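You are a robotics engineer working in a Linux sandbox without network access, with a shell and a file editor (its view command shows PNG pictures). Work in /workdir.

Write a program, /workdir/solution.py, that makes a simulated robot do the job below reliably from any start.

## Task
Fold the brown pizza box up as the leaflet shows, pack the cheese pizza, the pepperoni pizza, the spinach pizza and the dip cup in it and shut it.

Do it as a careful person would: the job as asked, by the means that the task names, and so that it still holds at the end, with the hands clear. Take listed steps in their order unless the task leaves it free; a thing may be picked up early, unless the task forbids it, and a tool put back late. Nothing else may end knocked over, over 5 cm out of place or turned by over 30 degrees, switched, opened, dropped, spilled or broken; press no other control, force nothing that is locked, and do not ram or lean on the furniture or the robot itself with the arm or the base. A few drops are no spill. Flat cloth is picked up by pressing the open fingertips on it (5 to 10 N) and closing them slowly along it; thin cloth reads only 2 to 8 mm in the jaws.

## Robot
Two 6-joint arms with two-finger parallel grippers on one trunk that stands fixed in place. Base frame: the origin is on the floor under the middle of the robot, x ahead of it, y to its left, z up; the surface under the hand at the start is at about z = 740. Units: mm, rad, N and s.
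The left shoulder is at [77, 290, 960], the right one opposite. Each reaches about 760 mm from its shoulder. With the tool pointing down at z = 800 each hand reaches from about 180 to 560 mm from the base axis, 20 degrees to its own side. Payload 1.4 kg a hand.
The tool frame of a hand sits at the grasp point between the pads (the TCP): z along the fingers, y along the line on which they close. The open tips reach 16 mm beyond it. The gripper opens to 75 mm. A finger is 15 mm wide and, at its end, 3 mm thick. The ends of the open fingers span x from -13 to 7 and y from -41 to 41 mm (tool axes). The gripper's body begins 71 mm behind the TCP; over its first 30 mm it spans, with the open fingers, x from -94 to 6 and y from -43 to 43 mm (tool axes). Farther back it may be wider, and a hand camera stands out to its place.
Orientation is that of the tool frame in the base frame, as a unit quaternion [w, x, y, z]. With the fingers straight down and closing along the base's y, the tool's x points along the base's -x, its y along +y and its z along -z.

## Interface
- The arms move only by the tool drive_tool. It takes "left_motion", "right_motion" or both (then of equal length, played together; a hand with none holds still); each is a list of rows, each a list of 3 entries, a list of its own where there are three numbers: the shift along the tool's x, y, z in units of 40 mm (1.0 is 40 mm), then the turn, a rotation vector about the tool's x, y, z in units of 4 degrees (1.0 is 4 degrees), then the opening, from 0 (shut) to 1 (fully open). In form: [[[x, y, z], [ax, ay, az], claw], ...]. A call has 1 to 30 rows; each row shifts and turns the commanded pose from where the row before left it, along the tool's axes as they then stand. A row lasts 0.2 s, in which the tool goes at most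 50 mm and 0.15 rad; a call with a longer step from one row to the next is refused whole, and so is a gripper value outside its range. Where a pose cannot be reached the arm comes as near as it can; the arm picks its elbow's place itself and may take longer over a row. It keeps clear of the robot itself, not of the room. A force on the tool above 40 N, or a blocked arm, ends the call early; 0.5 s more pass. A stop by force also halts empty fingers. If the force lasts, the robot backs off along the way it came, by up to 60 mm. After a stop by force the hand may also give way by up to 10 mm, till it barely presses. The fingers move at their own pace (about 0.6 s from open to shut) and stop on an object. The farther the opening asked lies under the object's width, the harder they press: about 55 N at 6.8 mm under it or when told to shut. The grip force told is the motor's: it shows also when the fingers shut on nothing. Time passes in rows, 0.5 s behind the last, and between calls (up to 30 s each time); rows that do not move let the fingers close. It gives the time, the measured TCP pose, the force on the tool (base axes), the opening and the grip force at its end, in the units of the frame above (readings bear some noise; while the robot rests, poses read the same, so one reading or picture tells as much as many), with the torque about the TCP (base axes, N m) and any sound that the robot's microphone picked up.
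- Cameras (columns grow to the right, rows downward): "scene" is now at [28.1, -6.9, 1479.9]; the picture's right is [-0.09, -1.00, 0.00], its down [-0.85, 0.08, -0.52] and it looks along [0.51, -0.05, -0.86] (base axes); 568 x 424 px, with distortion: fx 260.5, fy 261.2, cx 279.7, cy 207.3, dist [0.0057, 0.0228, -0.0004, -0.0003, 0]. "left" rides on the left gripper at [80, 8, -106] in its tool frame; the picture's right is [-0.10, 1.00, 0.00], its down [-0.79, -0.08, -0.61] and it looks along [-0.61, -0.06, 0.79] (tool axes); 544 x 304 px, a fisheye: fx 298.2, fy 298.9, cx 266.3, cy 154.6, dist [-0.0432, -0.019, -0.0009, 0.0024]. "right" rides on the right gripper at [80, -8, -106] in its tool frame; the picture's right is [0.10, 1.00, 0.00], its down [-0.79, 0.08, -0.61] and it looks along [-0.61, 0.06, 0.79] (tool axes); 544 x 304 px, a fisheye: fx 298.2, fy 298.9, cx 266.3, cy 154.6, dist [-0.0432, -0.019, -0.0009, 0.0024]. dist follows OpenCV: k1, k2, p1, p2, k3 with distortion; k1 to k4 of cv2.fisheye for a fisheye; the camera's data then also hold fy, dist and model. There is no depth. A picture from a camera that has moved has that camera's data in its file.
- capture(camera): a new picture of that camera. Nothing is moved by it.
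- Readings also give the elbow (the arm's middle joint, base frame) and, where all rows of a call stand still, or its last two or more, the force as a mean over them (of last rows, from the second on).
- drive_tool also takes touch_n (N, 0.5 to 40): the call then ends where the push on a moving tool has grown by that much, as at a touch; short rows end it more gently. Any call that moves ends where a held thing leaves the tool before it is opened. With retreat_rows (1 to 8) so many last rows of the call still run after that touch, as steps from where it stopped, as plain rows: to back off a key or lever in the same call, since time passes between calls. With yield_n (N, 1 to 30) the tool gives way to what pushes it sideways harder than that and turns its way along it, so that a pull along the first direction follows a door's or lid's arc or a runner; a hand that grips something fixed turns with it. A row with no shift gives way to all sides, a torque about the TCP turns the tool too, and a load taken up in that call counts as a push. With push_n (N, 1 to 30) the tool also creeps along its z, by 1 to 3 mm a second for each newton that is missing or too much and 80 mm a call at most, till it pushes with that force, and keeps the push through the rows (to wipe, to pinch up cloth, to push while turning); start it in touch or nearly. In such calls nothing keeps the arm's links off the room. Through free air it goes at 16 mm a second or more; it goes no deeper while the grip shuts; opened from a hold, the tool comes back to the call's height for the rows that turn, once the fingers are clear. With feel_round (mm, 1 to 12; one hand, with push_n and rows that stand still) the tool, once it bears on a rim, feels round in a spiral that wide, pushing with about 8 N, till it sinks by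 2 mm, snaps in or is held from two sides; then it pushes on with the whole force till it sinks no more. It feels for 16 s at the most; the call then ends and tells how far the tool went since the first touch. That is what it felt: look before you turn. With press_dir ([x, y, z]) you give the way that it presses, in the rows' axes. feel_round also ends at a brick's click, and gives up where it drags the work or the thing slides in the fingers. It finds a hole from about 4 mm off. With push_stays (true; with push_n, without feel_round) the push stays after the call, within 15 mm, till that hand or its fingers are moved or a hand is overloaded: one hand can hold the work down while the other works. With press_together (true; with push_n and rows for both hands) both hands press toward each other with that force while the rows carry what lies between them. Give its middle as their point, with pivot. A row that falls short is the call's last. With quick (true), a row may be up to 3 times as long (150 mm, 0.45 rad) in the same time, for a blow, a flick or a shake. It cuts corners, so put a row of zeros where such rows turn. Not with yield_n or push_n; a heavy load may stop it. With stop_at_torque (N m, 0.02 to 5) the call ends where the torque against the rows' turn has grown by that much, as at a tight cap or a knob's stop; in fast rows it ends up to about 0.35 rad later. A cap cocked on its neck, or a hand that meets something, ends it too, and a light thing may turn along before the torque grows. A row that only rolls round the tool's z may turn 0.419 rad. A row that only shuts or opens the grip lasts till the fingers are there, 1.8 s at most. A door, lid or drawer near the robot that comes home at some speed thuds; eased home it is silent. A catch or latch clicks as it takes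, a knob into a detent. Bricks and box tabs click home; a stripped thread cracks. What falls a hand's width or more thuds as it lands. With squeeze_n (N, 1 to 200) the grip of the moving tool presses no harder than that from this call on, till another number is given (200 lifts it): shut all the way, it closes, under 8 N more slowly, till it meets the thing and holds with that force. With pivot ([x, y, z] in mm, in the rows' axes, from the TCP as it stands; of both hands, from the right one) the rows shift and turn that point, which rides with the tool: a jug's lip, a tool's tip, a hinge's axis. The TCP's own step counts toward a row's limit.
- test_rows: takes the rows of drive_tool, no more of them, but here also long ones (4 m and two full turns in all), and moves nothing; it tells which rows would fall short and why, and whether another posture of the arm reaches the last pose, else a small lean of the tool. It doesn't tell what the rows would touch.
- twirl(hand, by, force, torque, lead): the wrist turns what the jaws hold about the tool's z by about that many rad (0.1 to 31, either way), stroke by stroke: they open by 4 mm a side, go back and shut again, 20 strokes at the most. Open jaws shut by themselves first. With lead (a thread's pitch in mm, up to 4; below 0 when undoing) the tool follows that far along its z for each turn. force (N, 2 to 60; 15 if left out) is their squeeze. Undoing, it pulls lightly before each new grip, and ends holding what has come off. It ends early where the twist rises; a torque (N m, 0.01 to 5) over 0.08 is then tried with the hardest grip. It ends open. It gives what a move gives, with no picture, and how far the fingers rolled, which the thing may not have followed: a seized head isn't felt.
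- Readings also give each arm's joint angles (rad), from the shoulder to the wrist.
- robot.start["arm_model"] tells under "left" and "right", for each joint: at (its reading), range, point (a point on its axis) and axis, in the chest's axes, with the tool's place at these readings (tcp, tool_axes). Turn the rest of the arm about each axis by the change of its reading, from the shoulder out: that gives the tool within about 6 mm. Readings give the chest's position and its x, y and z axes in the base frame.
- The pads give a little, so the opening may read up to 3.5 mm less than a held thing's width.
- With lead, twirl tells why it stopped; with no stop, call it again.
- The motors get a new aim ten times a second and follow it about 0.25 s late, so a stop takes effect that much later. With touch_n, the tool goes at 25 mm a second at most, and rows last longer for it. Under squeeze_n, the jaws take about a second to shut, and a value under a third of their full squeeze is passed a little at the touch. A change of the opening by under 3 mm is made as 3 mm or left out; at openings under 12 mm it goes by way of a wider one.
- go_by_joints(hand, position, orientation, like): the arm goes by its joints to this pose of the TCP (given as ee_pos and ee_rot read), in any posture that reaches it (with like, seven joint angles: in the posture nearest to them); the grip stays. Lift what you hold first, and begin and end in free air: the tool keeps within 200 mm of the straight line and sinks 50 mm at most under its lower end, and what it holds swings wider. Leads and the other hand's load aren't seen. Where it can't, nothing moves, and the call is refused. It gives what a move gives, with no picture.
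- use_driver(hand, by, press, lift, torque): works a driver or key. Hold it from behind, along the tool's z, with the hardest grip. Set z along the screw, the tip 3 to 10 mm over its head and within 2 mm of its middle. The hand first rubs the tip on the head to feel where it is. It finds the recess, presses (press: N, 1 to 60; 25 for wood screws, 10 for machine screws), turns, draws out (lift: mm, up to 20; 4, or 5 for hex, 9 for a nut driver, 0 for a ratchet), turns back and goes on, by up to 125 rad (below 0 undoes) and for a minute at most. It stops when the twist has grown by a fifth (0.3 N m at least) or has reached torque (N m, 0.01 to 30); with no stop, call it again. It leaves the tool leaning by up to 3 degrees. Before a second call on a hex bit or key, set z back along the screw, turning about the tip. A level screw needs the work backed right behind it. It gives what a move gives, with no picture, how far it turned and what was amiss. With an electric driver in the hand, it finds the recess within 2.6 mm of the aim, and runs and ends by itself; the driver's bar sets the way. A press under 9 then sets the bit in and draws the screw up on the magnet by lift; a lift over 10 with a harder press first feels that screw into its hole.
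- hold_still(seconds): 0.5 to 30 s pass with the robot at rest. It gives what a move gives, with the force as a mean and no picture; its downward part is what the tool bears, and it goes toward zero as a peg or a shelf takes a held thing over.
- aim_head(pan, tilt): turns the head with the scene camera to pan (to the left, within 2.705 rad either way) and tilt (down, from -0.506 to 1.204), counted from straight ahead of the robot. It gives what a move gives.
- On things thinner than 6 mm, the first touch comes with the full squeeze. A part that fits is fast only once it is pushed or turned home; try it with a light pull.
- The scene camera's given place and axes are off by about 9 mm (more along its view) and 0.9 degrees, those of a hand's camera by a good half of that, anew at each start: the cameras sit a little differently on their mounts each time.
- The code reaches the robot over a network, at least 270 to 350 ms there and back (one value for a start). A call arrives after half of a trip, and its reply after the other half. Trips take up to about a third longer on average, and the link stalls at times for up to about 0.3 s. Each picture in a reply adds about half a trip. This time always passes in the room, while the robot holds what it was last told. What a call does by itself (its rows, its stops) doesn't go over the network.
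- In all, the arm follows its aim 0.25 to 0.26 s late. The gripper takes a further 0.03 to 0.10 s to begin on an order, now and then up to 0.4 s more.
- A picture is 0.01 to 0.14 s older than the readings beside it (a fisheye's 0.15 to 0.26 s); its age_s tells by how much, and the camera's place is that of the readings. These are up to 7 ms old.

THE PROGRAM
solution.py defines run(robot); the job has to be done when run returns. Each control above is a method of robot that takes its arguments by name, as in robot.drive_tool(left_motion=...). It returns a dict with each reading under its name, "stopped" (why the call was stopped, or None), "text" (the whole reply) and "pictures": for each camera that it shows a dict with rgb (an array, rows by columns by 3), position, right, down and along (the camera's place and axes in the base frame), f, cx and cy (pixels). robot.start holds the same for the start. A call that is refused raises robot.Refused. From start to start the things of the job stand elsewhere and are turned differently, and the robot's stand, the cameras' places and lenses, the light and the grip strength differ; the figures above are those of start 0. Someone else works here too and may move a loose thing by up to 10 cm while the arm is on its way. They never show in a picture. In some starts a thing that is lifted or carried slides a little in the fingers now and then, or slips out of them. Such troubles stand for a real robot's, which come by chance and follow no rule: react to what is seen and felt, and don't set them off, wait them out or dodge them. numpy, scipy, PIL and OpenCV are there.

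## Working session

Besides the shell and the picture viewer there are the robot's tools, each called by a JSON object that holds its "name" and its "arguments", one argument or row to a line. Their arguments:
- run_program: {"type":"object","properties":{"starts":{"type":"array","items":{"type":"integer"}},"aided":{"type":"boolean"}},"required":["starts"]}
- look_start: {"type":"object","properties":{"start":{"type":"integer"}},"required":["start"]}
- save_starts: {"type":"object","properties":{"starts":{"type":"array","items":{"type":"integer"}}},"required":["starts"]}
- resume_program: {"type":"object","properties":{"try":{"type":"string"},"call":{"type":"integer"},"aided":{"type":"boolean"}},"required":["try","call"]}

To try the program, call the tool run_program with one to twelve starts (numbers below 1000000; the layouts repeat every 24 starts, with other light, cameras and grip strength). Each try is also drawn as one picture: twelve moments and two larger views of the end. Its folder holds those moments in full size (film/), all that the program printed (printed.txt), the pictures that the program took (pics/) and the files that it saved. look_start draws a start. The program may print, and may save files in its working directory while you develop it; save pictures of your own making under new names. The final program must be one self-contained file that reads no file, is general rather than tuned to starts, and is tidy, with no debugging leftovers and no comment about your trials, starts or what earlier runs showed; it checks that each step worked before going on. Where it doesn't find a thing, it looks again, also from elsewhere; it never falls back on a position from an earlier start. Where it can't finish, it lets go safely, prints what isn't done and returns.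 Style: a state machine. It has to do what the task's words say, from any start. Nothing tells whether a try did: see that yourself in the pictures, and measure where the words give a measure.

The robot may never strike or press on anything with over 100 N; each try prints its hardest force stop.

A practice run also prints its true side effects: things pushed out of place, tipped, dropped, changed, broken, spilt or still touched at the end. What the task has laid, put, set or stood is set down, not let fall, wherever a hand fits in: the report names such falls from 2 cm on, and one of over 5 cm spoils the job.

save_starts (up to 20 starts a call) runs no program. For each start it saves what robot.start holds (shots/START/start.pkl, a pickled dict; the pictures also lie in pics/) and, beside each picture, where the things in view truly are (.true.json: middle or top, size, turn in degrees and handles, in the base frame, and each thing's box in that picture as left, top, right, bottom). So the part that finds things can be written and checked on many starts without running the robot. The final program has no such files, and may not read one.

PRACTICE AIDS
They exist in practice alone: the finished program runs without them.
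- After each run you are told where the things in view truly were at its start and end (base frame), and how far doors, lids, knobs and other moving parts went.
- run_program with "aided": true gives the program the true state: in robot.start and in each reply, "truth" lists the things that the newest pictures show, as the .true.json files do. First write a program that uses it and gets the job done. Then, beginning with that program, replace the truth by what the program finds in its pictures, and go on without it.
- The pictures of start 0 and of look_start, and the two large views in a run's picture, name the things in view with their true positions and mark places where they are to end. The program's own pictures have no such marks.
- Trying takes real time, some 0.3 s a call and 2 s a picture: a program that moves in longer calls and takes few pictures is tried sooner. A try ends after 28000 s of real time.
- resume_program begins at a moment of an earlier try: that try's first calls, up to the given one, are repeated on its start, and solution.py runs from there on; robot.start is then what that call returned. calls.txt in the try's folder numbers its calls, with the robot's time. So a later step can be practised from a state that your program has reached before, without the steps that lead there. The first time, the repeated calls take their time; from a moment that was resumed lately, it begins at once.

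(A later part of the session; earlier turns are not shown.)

```bash
cd /workdir; wc -l src/*; cat dev/b.sh; cat src/f_pack.py
```

```text
    68 src/a_geometry.py
   109 src/b_arm.py
   138 src/c_box.py
   271 src/d_vision.py
    84 src/d_wares.py
   386 src/e_rig.py
   471 src/f_hands.py
   173 src/f_pack.py
   363 src/g_job.py
  2063 total
#!/bin/bash
# b.sh [stop-before-state] [run-dir call [first-state]]
cd /workdir; cat src/[a-z]_*.py dev/hook.py ${EXP:+dev/$EXP.py} > solution.py
python3 - "$@" >> solution.py <<'P'
import sys,base64,glob,os
print('MOST =',os.environ.get('MOST',999)); print('PEEK =',os.environ.get('PEEK',0)); print('CHEAT =',os.environ.get('CHEAT',0)); print('EXTRA =',os.environ.get('EXTRA',0))
a=sys.argv[1:]+['']*4
print(f'LAST = {a[0]!r}; FIRST = {a[3]!r}')
if a[1]: print(f'RESUME = ({int(a[2])}, {base64.b64encode(__import__("zlib").compress(open(glob.glob(f"/workdir/runs/{a[1]}/ck{int(a[2]):04d}.pkl")[0],"rb").read()))!r})')
else: print('RESUME = None')
P
python3 -c "compile(open('/workdir/solution.py').read(),'s','exec')"


class Packer(Hands):
    """Also carries the things into the box and shuts it."""
    HOLD = 9.                                           # how high over its foot a thing is held
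    LOOKS = (V(24, 0, -68), 30), (V(0, 0, -30), 10)     # from where it is looked at before (tool axes), and how far off it may be

    def things_in(self, view):
        """The foot of each thing that a view shows on the table, on a board or in the box."""
        feet = {}
        for thing, tops in sightings(view).items():
            for top in tops[::-1]:
                if top[0] > self.table_edge - 60 and self.before_leaflet(top) > -10:
                    ground = TABLE + (CARD if self.box.holds(top) else BOARD)
                    feet[thing] = view.on_level(top, ground + thing.level) - thing.level * Z
        return feet

    def seek(self, thing):
        """Looks for a thing with the hands' cameras, in the box and all over the table."""
        spots = [(hand, V(x, y * hand.arm.side, TABLE)) for x, y in ((420, 90), (400, 420), (620, 420), (500, 620), (560, 200)) for hand in self.hands]
        for hand, spot in spots:
            self.park(self.other(hand))
            aims = sorted(self.viewpoints(hand, [spot], (330,))[0], key=lambda aim: (aim.R @ hand.mount[1])[2, 2])
            aim = next((aim for aim in aims[:12] if self.route(hand, aim)[2] > 5), None)
            feet = self.things_in(self.look_from(hand, aim)) if aim else {}
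            if thing in feet:
                return feet[thing]
        raise Trouble(f'the {thing.name} is not found')

    def side_grips(self, hand, middles, tilt, grip, obstacles):
        """The cost and the aim of the best way to hold something at one of these middles by its sides, with the tool tilted so."""
        turns = np.arange(-105, 106, 15)
        headings = np.degrees(np.arctan2(*(middles - hand.arm.base).T[1::-1]))[:, None] + turns
        R = rot(Z, headings) @ rot(Y, -tilt) @ frame(-Z, -X)
        q, gaps = hand.joints(middles[:, None], R, PADS), []
        for shift in (0, 35 * Z, 70 * Z, 8 * Z + R @ self.LOOKS[0][0]):
            above = hand.joints(middles[:, None] + shift, R, PADS)
            gaps.append(self.clearance(hand, np.nan_to_num(above), grip, obstacles))
        gaps = np.min(gaps, 0)
        costs = np.where((gaps > 1) & (slack(q) > 2), np.maximum(16 - gaps, 0) / 3 + np.maximum(15 - slack(q), 0) / 6 + (turns / 70) ** 2, np.inf)
        return [(row.min(), Aim(middle, axes[row.argmin()], grip, PADS)) for row, middle, axes in zip(costs, middles, R)]

    def plan_transfer(self, thing, foot, tilts=(0, 12, 22, 30, 36, 42, 47, 51, 54)):
        """The best hand with its aims for taking a thing up and for setting it down in a free corner of the box."""
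        obstacles, best = self.obstacles(), (np.inf,)
        spots = [self.box.at(x, y, CARD) for x in (-41, 41) for y in (-37, 41)]
        spots = np.array([spot for spot in spots if all(norm(spot - other) > 58 for other in self.feet.values())]).reshape(-1, 3)
        for hand, tilt in itertools.product(self.hands, tilts):
            (cost, pick), = self.side_grips(hand, foot[None] + self.HOLD * Z, tilt, 1., obstacles)
            if cost < np.inf:
                for more, place in self.side_grips(hand, spots + (self.HOLD + 2) * Z, tilt, (thing.width + 9) / 75, obstacles):
                    more += 3 * ((place.point - self.box.centre)[1] * hand.arm.side < 0)
                    best = min(best, (cost + more + (tilt / 25) ** 2, hand, pick, place, tilt), key=lambda option: option[0])
        if best[0] == np.inf:
            raise Trouble(f'the {thing.name} cannot be taken into the box')
        say('transfer', thing.name, round(best[0], 1), best[1].name, best[4], (best[3].point - self.box.centre) @ self.box.axes, best[2].R[:, 0].round(2), best[3].R[:, 0].round(2))
        return best[1:4]

    def spot(self, hand, thing, foot, aim):
        """The foot of a thing that should be about there, as the hand's camera shows it from that aim."""
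        view = self.look_from(hand, aim)
        for top in sightings(view, foot[2] - TABLE + thing.level, 2)[thing][:3]:
            if (seen := locate(view, thing, top)) is not None:
                say('seen', thing.name, seen, 'moved', norm(seen - foot), truly(thing))
                return seen
        raise Trouble(f'the {thing.name} is not found')

    def approach(self, thing, foot):
        """Brings a hand right before the thing, with a look from afar and one from there. Gives the plan for it."""
        for _ in range(4):
            hand, pick, place = self.plan_transfer(thing, foot)
            self.park(self.other(hand))
            for offset, leeway in self.LOOKS:
                before, foot = foot, self.spot(hand, thing, foot, pick.shifted(pick.R @ offset + 8 * Z))
                pick = pick.but(point=foot + self.HOLD * Z)
                if norm(foot - before) > leeway or not slack(hand.command(pick)) > 1:
                    break
            else:
                return hand, pick, place
        raise Trouble(f'the {thing.name} does not stay in place')

    def take(self, hand, thing, pick):
        """Shuts the fingers gently on the thing."""
        self.move(hand, pick.shifted(-25 * pick.R[:, 2] + 4 * Z), speed=10)
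        self.settle(hand, pick)
        peek(hand, 'width')
        for _ in range(4):
            width = hand.width
            self.move(hand, hand.aim.but(grip=0.), still=3, squeeze_n=3.2)
            if width - hand.width < 1 or abs(hand.width - thing.width + 1) < 2:
                break
        say('width', hand.width)
        peek(hand, 'width')
        if not -10 < hand.width - thing.width < 3:
            raise Trouble(f'the fingers have missed the {thing.name}')
        self.move(hand, hand.aim, still=2, squeeze_n=5)
        say('width', hand.width)
        hand.cargo = thing

    def settle(self, hand, aim):
        """Goes to an aim, and makes up for what the arm falls short by."""
        self.move(hand, aim.shifted(4 * Z), speed=7, still=2)
        lag = aim.point + 4 * Z - hand.now(aim.tip).point
        self.move(hand, aim.shifted(np.clip(lag, -5, 5) * [.6, .6, 1]), speed=3, still=2)

    def set_down(self, hand, place):
        """Lowers the thing till it all but stands, lets it go and rises."""
        self.settle(hand, place.but(grip=0.))
        hand.cargo = None
        self.move(hand, hand.aim.but(grip=place.grip), still=4)
        self.move(hand, hand.aim.shifted(55 * Z), speed=10, squeeze_n=25)

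    def transfer(self, thing, foot):
        self.feet.pop(thing, None)
        hand, pick, place = self.approach(thing, foot)
        self.take(hand, thing, pick)
        try:
            self.move(hand, hand.aim.shifted(20 * Z), speed=6)
            self.travel(hand, place.shifted(25 * Z, grip=0.))
            self.expect_box()
        except Trouble:
            if hand.width > thing.width - 12:
                self.travel(hand, pick.shifted(25 * Z, grip=0.))
                self.set_down(hand, pick)
            raise
        if hand.width < thing.width - 12:
            raise Trouble(f'the {thing.name} has slipped out of the fingers')
        self.set_down(hand, place)
        self.feet[thing] = place.point - (self.HOLD + 2) * Z

    def shut(self):
        """One hand lowers the lid. The other keeps the box from sliding, then pushes the flap in and guides it down.
        Its fingers rub sideways on the flap meanwhile, so that it does not stick to them."""
        pusher, guide = self.hands[::self.box.lid_side]
        lid = Lid(self.box)
        style = min(itertools.product((1, -1), (0, -12, 12)),
                    key=lambda style: self.strain(pusher, [lid.lower(*style, a) for a in (lid.slope, 110, 170)]) + self.variety())
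        aims, stop = [lid.lower(*style, slope) for slope in np.linspace(lid.slope, 161, 21)], lid.guide(197, 36, 0, 20)

        def together(guided, held):
            self.follow({guide: guided, pusher: [held.but(force=held.force - aim.force) for aim in guided]}, speed=4, still=2, squeeze_n=25)

        self.travel(guide, lid.guide(220, 36, 0, 20))
        self.travel(pusher, aims[0].shifted(130 * lid.out))
        self.expect_box()
        self.unsettle(5, 1.5)
        self.follow({pusher: [aims[0].shifted(15 * lid.out)], guide: [stop]})
        self.follow({pusher: aims, guide: [stop.but(force=-aim.force * [1, 1, 0]) for aim in aims]}, speed=8, still=2, squeeze_n=25)
        for _ in range(5):
            say('slope', V(*lid.felt_by(pusher)))
            if (short := 161 - lid.felt_by(pusher)[1]) > 1.5:
                self.move(pusher, pusher.aim.shifted(-.8 * short * Z), speed=3, still=2)
        held, slid = pusher.aim, lid.felt_by(pusher)[0]
        self.move(guide, lid.guide(212 - slid, 36, 0, 20), lid.guide(220 - slid, 64), speed=6, still=2)
        peek(guide, 'beside', 0); say('slope', V(*lid.felt_by(pusher)))
        together([lid.guide(204 - slid, 64), lid.guide(193 - slid, 61, 2), lid.guide(179 - slid, 56, 4)], held)
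        for _ in range(2):
            lag = (lid.guide(179 - lid.felt_by(pusher)[0], 56).point - guide.now(stop.tip).point) @ lid.out
            together([guide.aim.shifted(np.clip(lag, -4, 6) * lid.out)], held)
        peek(guide, 'tuck', 0); say('slope', V(*lid.felt_by(pusher)))
        ramp = guide.aim
        for _ in range(10):
            if (slope := lid.felt_by(pusher)[1]) < 173:
                held = lid.lower(*style, min(slope + 17, 183))
                together([ramp.but(grip=.3)] * 3 + [ramp] * 3, held)
                peek(guide, 'rub', 0); say('slope', V(*lid.felt_by(pusher)))
        together([ramp.shifted(4 * Z, force=0 * Z), ramp.shifted(4 * Z - 30 * lid.out, force=0 * Z)], held)
        peek(guide, 'free', 0); say('slope', V(*lid.felt_by(pusher)))
        self.wait(10)
        back = [lid.lower(*style, a).but(force=0 * Z) for a in (170, 160, 140, 120, 100, 75)]
        self.move(pusher, *back, back[-1].shifted(60 * lid.out + 30 * Z), speed=8)
        self.let_up(guide)
        self.assume()
```

```bash
cd /workdir; cat src/g_job.py
```

```text
# ---------------------------------------------------------------- the job

FRONT = ('front wall', 'wall top', 'inner wall')
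LID = ('back wall', 'lid')
ENDS_OF_BOX = ('far ', 'near ')
LOCKED = 245            # the least sum of the front's creases with the tabs in their slots
LOCKED_FRONT = {**dict(zip(FRONT, (90, 85, 95))), **{end + name: 90 for end in ENDS_OF_BOX for name in ('side', 'front ear')}}
SET = .65               # the share of a bend, beyond its first 11 degrees, that stays


@dataclass(frozen=True)
class Fold:
    """A step of the leaflet."""
    plan: str               # the method that plans it
    creases: tuple
    least: float            # what they add up to when it is done
    rest: float = 0.        # where a single crease should come to rest
    most: float = 0.        # how far it may be bent for that
    before: str = 'base'    # the panel that bars this step once it is up


BACK_EARS = [Fold('plan_ear', (end + 'back ear',), 66, 88, 165, 'back wall') for end in ENDS_OF_BOX]
FOLDS = (*(Fold('plan_side', (end + 'side',), 83, 89, 160, end + 'front ear') for end in ENDS_OF_BOX),
         *(Fold('plan_ear', (end + 'front ear',), 78, 93, 165, 'front wall') for end in ENDS_OF_BOX),
         *(Fold('plan_ear', (end + 'side',), 80, 93, 165, 'front wall') for end in ENDS_OF_BOX),
         Fold('plan_front', FRONT, 80), Fold('plan_tuck', FRONT, LOCKED), *BACK_EARS,
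         *(Fold('plan_wing', (end + 'wing',), 88, 95, 172, 'back wall') for end in ENDS_OF_BOX),
         Fold('plan_flap', ('flap',), 48, 58, 125, 'back wall'))
LID_UP = Fold('plan_lid', LID, 30)


class Job:
    """The state machine: each state is a method that gives the name of the next. Every step that touches the box is followed
    by 'inspect', which measures what it did, and by 'choose', which repeats it or goes on."""
    MOST_TRIES, MOST_TROUBLES = 5, 25

    def __init__(self, robot):
        self.rig = Packer(robot)
        self.tries, self.troubles, self.calibrated = Counter(), 0, False
        self.fold, self.farther, self.places = None, Counter(), []
        self.place, self.thing, self.packed, self.undone = None, None, {}, 'the box is not folded'

    def step(self, state):
        try:
            return getattr(self, state)()
        except (Trouble, self.rig.robot.Refused) as trouble:
            print(f'{state}: {trouble}')
            self.troubles += 1
            self.rig.withdraw()
            return 'give_up' if self.troubles > self.MOST_TROUBLES else 'inspect' if self.calibrated else 'survey'

    def give_up(self):
        self.rig.withdraw()
        print('Not finished:', self.undone)

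    # Looking

    def overview(self, guesses, span):
        """Clears the view and finds the box, in one of these states, with the scene camera; if need be from other sides."""
        rig = self.rig
        for hand in rig.hands:
            rig.park(hand)
        for pan in (None, .3, -.3):
            if pan is not None:
                rig.note(rig.robot.aim_head(pan=pan, tilt=1.))
            view = rig.view()
            found = rig.whereabouts(view, guesses, span)
            if found:
                rig.box = found
                rig.unsettle(span / 13, 3)
            placed = [guess.moved(*rig.box.centre[:2], rig.box.yaw) for guess in guesses if guess.lid_side == rig.box.lid_side]
            free = list(rig.outcomes[-1])
            rig.box = fold_to_fit([view], placed, free, (20, 10, 5)) if free else placed[0]
            seen = rig.fit(view, skip=free)
            if pan is not None:
                rig.note(rig.robot.aim_head(pan=0., tilt=1.))
            if seen:
                return view
        raise Trouble('the box is not found')

    def survey(self):
        rig = self.rig
        rig.box = None
        rig.forget()
        rig.note(rig.robot.aim_head(pan=0., tilt=1.))
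        for hand in rig.hands:
            rig.park(hand, afresh=True)
        view = self.overview([Box(450, -84 * side, 0, side) for side in (1, -1)], 400)
        plan = Plan(view)
        rig.table_edge, rig.leaflet = plan.table_edge(), plan.leaflet(rig.box)
        return 'calibrate'

    def calibrate(self):
        rig = self.rig
        before = rig.view()
        for hand in rig.hands:
            rig.calibrate(hand)
            rig.park(hand)
        after = rig.view()
        before.p, before.R = after.p, after.R
        for view in (before, after):
            view.register(rig.box, np.diag(np.repeat([20., 1], 3) ** 2))
        say('moved px', norm(before.project(rig.box.rim[0]) - after.project(rig.box.rim[0])).max())
        if norm(before.project(rig.box.rim[0]) - after.project(rig.box.rim[0])).max() > 1.5:
            raise Trouble('the blank has been moved')
        self.calibrated = True
        return 'inspect'

    def inspect(self):
        """Finds the box and the things, and measures the creases that the last step has worked on, and any back ear that it has knocked."""
        rig = self.rig
        view = self.overview([rig.box.folded(outcome) for outcome in rig.outcomes], 130)
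        self.note_table(view)
        free = list(rig.outcomes[-1])
        if free:
            views = [view]
            for _ in range(2):
                hand, aim = rig.vantage(self.fold.creases, views[1:])
                views.append(rig.look_from(hand, aim))
                rig.park(hand)
                rig.fit(views[-1], skip=free, earlier=views[:-1])
                rig.box = fold_to_fit(views, [rig.box.folded(outcome) for outcome in rig.outcomes], free)
            measured(self, free, views)
            short = self.fold.rest - rig.box.folds(self.fold.creases)
            if 0 < short < .6 * self.fold.rest:
                self.farther[self.fold] += min(short / SET, 15)
            if rig.box.folds(FRONT) > LOCKED - 60 * (rig.clicks > 1):
                rig.box = rig.box.folded(LOCKED_FRONT)
        rig.outcomes = [{}]
        for fold in BACK_EARS:
            if fold.creases[0] not in free and rig.box.folds(LID) < 20 and rig.box.folds(fold.creases) > 60 and view.shows_undone(rig.box, *fold.creases):
                self.fold = fold
                rig.expect(fold.creases, [45], [8])
                return 'inspect'
        return 'choose'

    def note_table(self, view):
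        """Notes where the things and their boards are, and the best place for the box."""
        rig, plan = self.rig, Plan(view)
        rig.table_edge, rig.leaflet = plan.table_edge(), plan.leaflet(rig.box)
        laid = {thing: foot for thing, foot in rig.feet.items() if rig.box.holds(foot)}
        rig.feet = {**laid, **rig.things_in(view)}
        if self.thing in rig.feet and rig.box.holds(rig.feet[self.thing]):
            self.note_packed(laid.get(self.thing, rig.feet[self.thing]))
        rig.feet = {**{thing: foot for thing, foot in rig.feet.items() if not rig.box.holds(foot)},
                    **{thing: rig.box.at(*spot) for thing, spot in self.packed.items()}}
        rig.boards = plan.boards(rig.box, rig.table_edge, [foot for foot in rig.feet.values() if not rig.box.holds(foot)])
        self.note_places(plan)

    def note_places(self, plan):
        """Ranks the places to which the box can be slid: square to the robot, within easy reach, clear of the other things.
        Flat panels are best taken up well on the table or well over its edge."""
        rig, box, room = self.rig, self.rig.box, plan.room(self.rig.box, self.rig.table_edge)
        creased = box.angles['flap'] > 40
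        least = max(rig.table_edge + 102, 395) if creased else 395
        goals = np.array([(*box.centre[:2], box.yaw)] + [(least + x, y, 0) for x in range(-40, 31, 5) for y in range(-204, 205, 6)])
        outline = np.unique(((box.rim[0] - box.centre) @ box.axes * [.1, .1 * box.lid_side, 0]).round(), axis=0) * 10

        def placed(points, poses):
            return points @ rot(Z, poses[:, 2]).transpose(0, 2, 1) + poses[:, None] * [1, 1, 0]

        gaps = [sample(room, plan.cells(placed(outline, goals[0] + (goals - goals[0]) * share))[..., ::-1]).min(1) for share in (.33, .67, 1)]
        x, y, yaw = goals.T
        costs = abs(x - least) + abs(y + 84 * box.lid_side) / 2 + 5 * abs(yaw) + 4 * np.maximum(45 - gaps[-1], 0) + 20 * np.maximum(10 - np.min(gaps, 0), 0)
        if creased:
            costs += 3 * np.maximum(least - x, 0) * (least > 395)
        else:
            far_side = placed(np.array([(91, y * box.lid_side, 0) for y in range(-150, 330, 30)]), goals)
            costs += 4 * np.maximum(130 - rig.before_leaflet(far_side).min(1), 0)
        for name, edge in (('near side', V(-140, 0, 0)), ('near wing', V(-127.7, 250 * box.lid_side, 0))):
            costs += 8 * np.maximum(22 - abs(placed(edge[None], goals)[:, 0, 0] - rig.table_edge - 6.5), 0) * (box.angles[name] < 15)
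        order = 1 + costs[1:].argsort()
        self.places = [box.moved(*goals[i]) for i in order if costs[i] < costs[order[0]] + 250]
        self.place = self.places[0] if costs[0] > costs[order[0]] + (35 if box.angles['far side'] < 40 else 55) else None
        say('place', self.places[0].centre, round(costs[order[0]]), round(costs[0]), rig.table_edge, rig.leaflet.min(), {t.name[:4]: f.round().tolist() for t, f in rig.feet.items()})

    def note_packed(self, foot):
        """Counts the thing in hand as packed if that place, where it has been seen, is in the box."""
        if self.rig.box.holds(foot):
            self.packed[self.thing] = (foot - self.rig.box.centre) @ self.rig.box.axes
            self.thing = None

    def is_due(self, fold):
        """Whether a fold has still to be made. A little less will do where it has been made more than once."""
        box, allowance = self.rig.box, 2 * max(self.tries['make_fold', fold] - 1, 0)
        return box.folds(fold.creases) < fold.least - allowance and box.angles[fold.before] < 30

    def choose(self):
        """Picks the first step that is not done yet."""
        rig, box = self.rig, self.rig.box
        folds = [fold for fold in FOLDS if self.is_due(fold)]
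        loose = [thing for thing in THINGS if thing not in self.packed]
        self.fold = folds[0] if folds else LID_UP
        if folds:
            unseated = box.folds(FRONT) > LOCKED and rig.clicks < 2 and self.tries['seat', FRONT] < 2
            state, what = ('seat', FRONT) if unseated else ('make_fold', self.fold)
            self.undone = f'the {self.fold.creases[0]} is not folded, {len(loose)} things are not packed and the box is not shut'
        elif loose:
            state, self.thing, what = 'pack', loose[0], loose[0]
            self.undone = f'not packed: {", ".join(thing.name for thing in loose)}; the box is not shut'
        elif box.folds(LID) < 176.5:
            state = 'make_fold' if box.angles['back wall'] < LID_UP.least else 'shut' if box.folds(LID) < 168 else 'press_lid'
            what, self.undone = LID_UP, 'the box is not shut'
        else:
            return 'finish'
        if self.place and box.folds(LID) < 10 and self.tries['shift', what] < 3 and not self.tries['make_room', what]:
            state = 'shift'
        rig.failures = self.tries[state, what]
        self.tries[state, what] += 1
        return state if self.tries[state, what] <= self.MOST_TRIES else 'give_up'

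    def finish(self):
        for hand in self.rig.hands:
            self.rig.park(hand)
        print('The box is folded, packed and shut.')

    # Folding

    def make_fold(self):
        try:
            plan = getattr(self, self.fold.plan)()
        except NoRoom:
            return 'make_room'
        self.rig.bend(*plan, self.farther[self.fold] / 10)
        return 'inspect'

    def make_room(self):
        """Finds the best place for the box at which the hands can make the fold."""
        rig, box, tried = self.rig, self.rig.box, [self.rig.box]
        self.tries['make_room', self.fold] += 1
        for place in self.places:
            if len(tried) < 20 and min(norm(place.centre - other.centre) for other in tried) > 17:
                tried.append(place)
                rig.box = box.moved(*place.centre[:2], 0)
                try:
                    getattr(self, self.fold.plan)()
                    self.place = rig.box
                    return 'shift'
                except NoRoom:
                    continue
                finally:
                    rig.box, rig.outcomes = box, [{}]
        return 'give_up'

    def shift(self):
        floor = [(0, 2)] if self.packed else [(x, y) for x in range(-70, 71, 20) for y in (-70, -40, -10)]
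        self.rig.drag(self.place, [floor, [(x, y) for x in range(-70, 71, 20) for y in (230, 260)]])
        return 'inspect'

    def seat(self):
        """Presses the inner wall right down, so that its tabs click home."""
        rig = self.rig
        aims = [(hand, Aim(rig.box.at(0, -91, 52), plumb(way * rig.box.axes[:, 1]), .8)) for hand in rig.hands for way in (1, -1)]
        hand, aim = min(aims, key=lambda pair: rig.strain(pair[0], pair[1:]) + norm(pair[1].point - pair[0].arm.base) / 100)
        rig.press(hand, aim, 32)
        rig.let_up(hand)
        return 'inspect'

    # The plan for a fold is the working hand, its strokes, the other hand's stance and press, and the seconds to hold the bend.

    def overbend(self):
        return min(self.fold.rest / SET + 11 + self.farther[self.fold], self.fold.most)

    def plan_panel(self, edges, spots):
        """Takes a panel up at one of these points of its edge and bends it over, while the other hand presses on one of the spots.
        The edge of a flat panel has to lie well on the table or hang over."""
        rig, (name,), angle = self.rig, self.fold.creases, self.overbend()
        creases = [Crease(rig.box, name, V(*edge, 0)) for edge in edges]
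        margins = [crease.at(0, crease.width)[0] - rig.table_edge for crease in creases]
        options = [(abs(lean) / 12, hand, crease.scoop(sign, lean, angle, margin < 0, (18, 24, 15)[rig.failures % 3]))
                   for crease, margin in zip(creases, margins) if not -7 < margin < 20 or crease.rest > 15
                   for hand in rig.hands for lean in (0, -14, 14) for sign in (1, -1)]
        return *rig.team(options, spots, [rig.box.folded({name: a}) for a in (45, 90, angle)]), 27, 12

    def plan_side(self):
        name, = self.fold.creases
        sign = PANELS[name][2][0]
        self.rig.expect([name.replace('side', part) for part in ('side', 'front ear', 'back ear')], (45, 0, 0), (86, -10, -10), (91, -28, -28))
        return self.plan_panel([(140 * sign, y) for y in range(-60, 61, 30)], [(x * sign, y) for x in range(-35, 26, 15) for y in range(-80, 81, 20)])

    def plan_wing(self):
        sign = PANELS[self.fold.creases[0]][2][0]
        self.rig.expect(self.fold.creases, [45], [96])
        return self.plan_panel([(127.7 * sign, y) for y in range(215, 291, 25)], [(x * sign, y) for x in range(-35, 26, 15) for y in range(170, 311, 20)])

    def plan_flap(self):
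        self.rig.expect(self.fold.creases, [28], [60])
        return self.plan_panel([(x, 367) for x in (-30, 0, 30)], [(x, y) for x in range(-40, 41, 20) for y in range(195, 271, 15)])

    def plan_ear(self):
        """Rolls an ear in. A side that leans out is drawn in by its front ear."""
        rig, name, angle = self.rig, self.fold.creases[0].replace('side', 'front ear'), self.overbend()
        toward = PANELS[name][2][1]
        crease = Crease(rig.box, name, V(138 * np.sign(PANELS[name][3][0, 0]), 127 * toward, 0))
        leans = [(hand, tilt, rot(np.cross(crease.foot - hand.arm.base, Z), tilt)) for hand in rig.hands for tilt in (0, 10, 20, 30)]
        options = [((tilt / 18) ** 2 + (first + 8) / 18, hand, crease.roll(sign, lean, first, angle, self.fold.rest, 22 * (toward < 0)))
                   for hand, tilt, lean in leans for sign in (1, -1) for first in (-8, 7, 22)]
        spots = [(x, y) for x in range(-40, 41, 20) for y in ((0, 20, 40, 60, 80) if toward < 0 else (-50, -30, 200, 230, 260, 290))]
        rig.expect([name, PANELS[name][0]][:1 + (toward < 0)], (45, 86), (88, 76), (88, 86))
        return *rig.team(options, spots, [rig.box.folded({name: a}) for a in (90, angle)], grip=.8), 16, 12

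    def team_for_front(self, strokes, rows):
        rig = self.rig
        options = [(abs(lean) / 12 + abs(x) / 25, hand, strokes(Front(rig.box, x), sign, lean))
                   for hand in rig.hands for x in (0, -15, 15) for lean in (0, -14, 14) for sign in (1, -1)]
        boxes = [rig.box.folded(dict(zip(FRONT, (90, a, a)))) for a in (30, 50)]
        return rig.team(options, [(x, y) for x in range(-40, 41, 20) for y in rows], boxes, grip=.8)

    def plan_front(self):
        self.rig.expect(FRONT, (22, 15, 0), (52, 47, 2))
        return *self.team_for_front(Front.scoop, range(-10, 61, 14)), 18, 10

    def plan_tuck(self):
        self.rig.clicks = 0
        self.rig.expect(FRONT, (55, 55, 35), (88, 75, 60), (90, 83, 96))
        return *self.team_for_front(Front.tuck, (60, 80, 120, 160)), 20, 1

    def plan_lid(self):
        rig = self.rig
        options = [(abs(lean) / 12, hand, Lid(rig.box).lift(sign, lean)) for hand in rig.hands for lean in (0, -14, 14) for sign in (1, -1)]
        boxes = [rig.box.folded(dict(zip(LID, angles))) for angles in ((45, 20), (90, 14))]
        rig.expect(LID, (8, 10), (28, 36), (40, 11))
        return *rig.team(options, [(x, y) for x in (-8, 0, 8) for y in (-12, -4, 4)], boxes), 15, 10

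    # Packing and shutting

    def pack(self):
        rig = self.rig
        in_sight = self.thing in rig.feet and self.tries['pack', self.thing] % 3
        foot = rig.feet[self.thing] if in_sight else rig.seek(self.thing)
        self.note_packed(foot)
        if self.thing:
            rig.transfer(self.thing, foot)
        return 'inspect'

    def expect_lid(self):
        rest = min(self.rig.box.angles['flap'], 70)
        self.rig.expect((*LID, 'flap'), (90, 90, 88), (88, 76, rest), (48, 38, rest))

    def shut(self):
        self.expect_lid()
        self.rig.shut()
        return 'inspect'

    def press_lid(self):
        """Pushes a lid that stands a little ajar right down."""
        rig = self.rig
        self.expect_lid()
        hand, top = rig.hands[::rig.box.lid_side][1], Lid(rig.box).guide(166, 50.5)
        rig.travel(hand, top.shifted(60 * Z))
        rig.move(hand, top.shifted(8 * Z, force=-2 * Z), top.but(force=-4 * Z), speed=5, still=2)
        peek(hand, 'press', 0)
        rig.wait(10)
        rig.let_up(hand)
        return 'inspect'


def run(robot):
    job, state = Job(robot), 'survey'
    while state:
        state = job.step(state)
```

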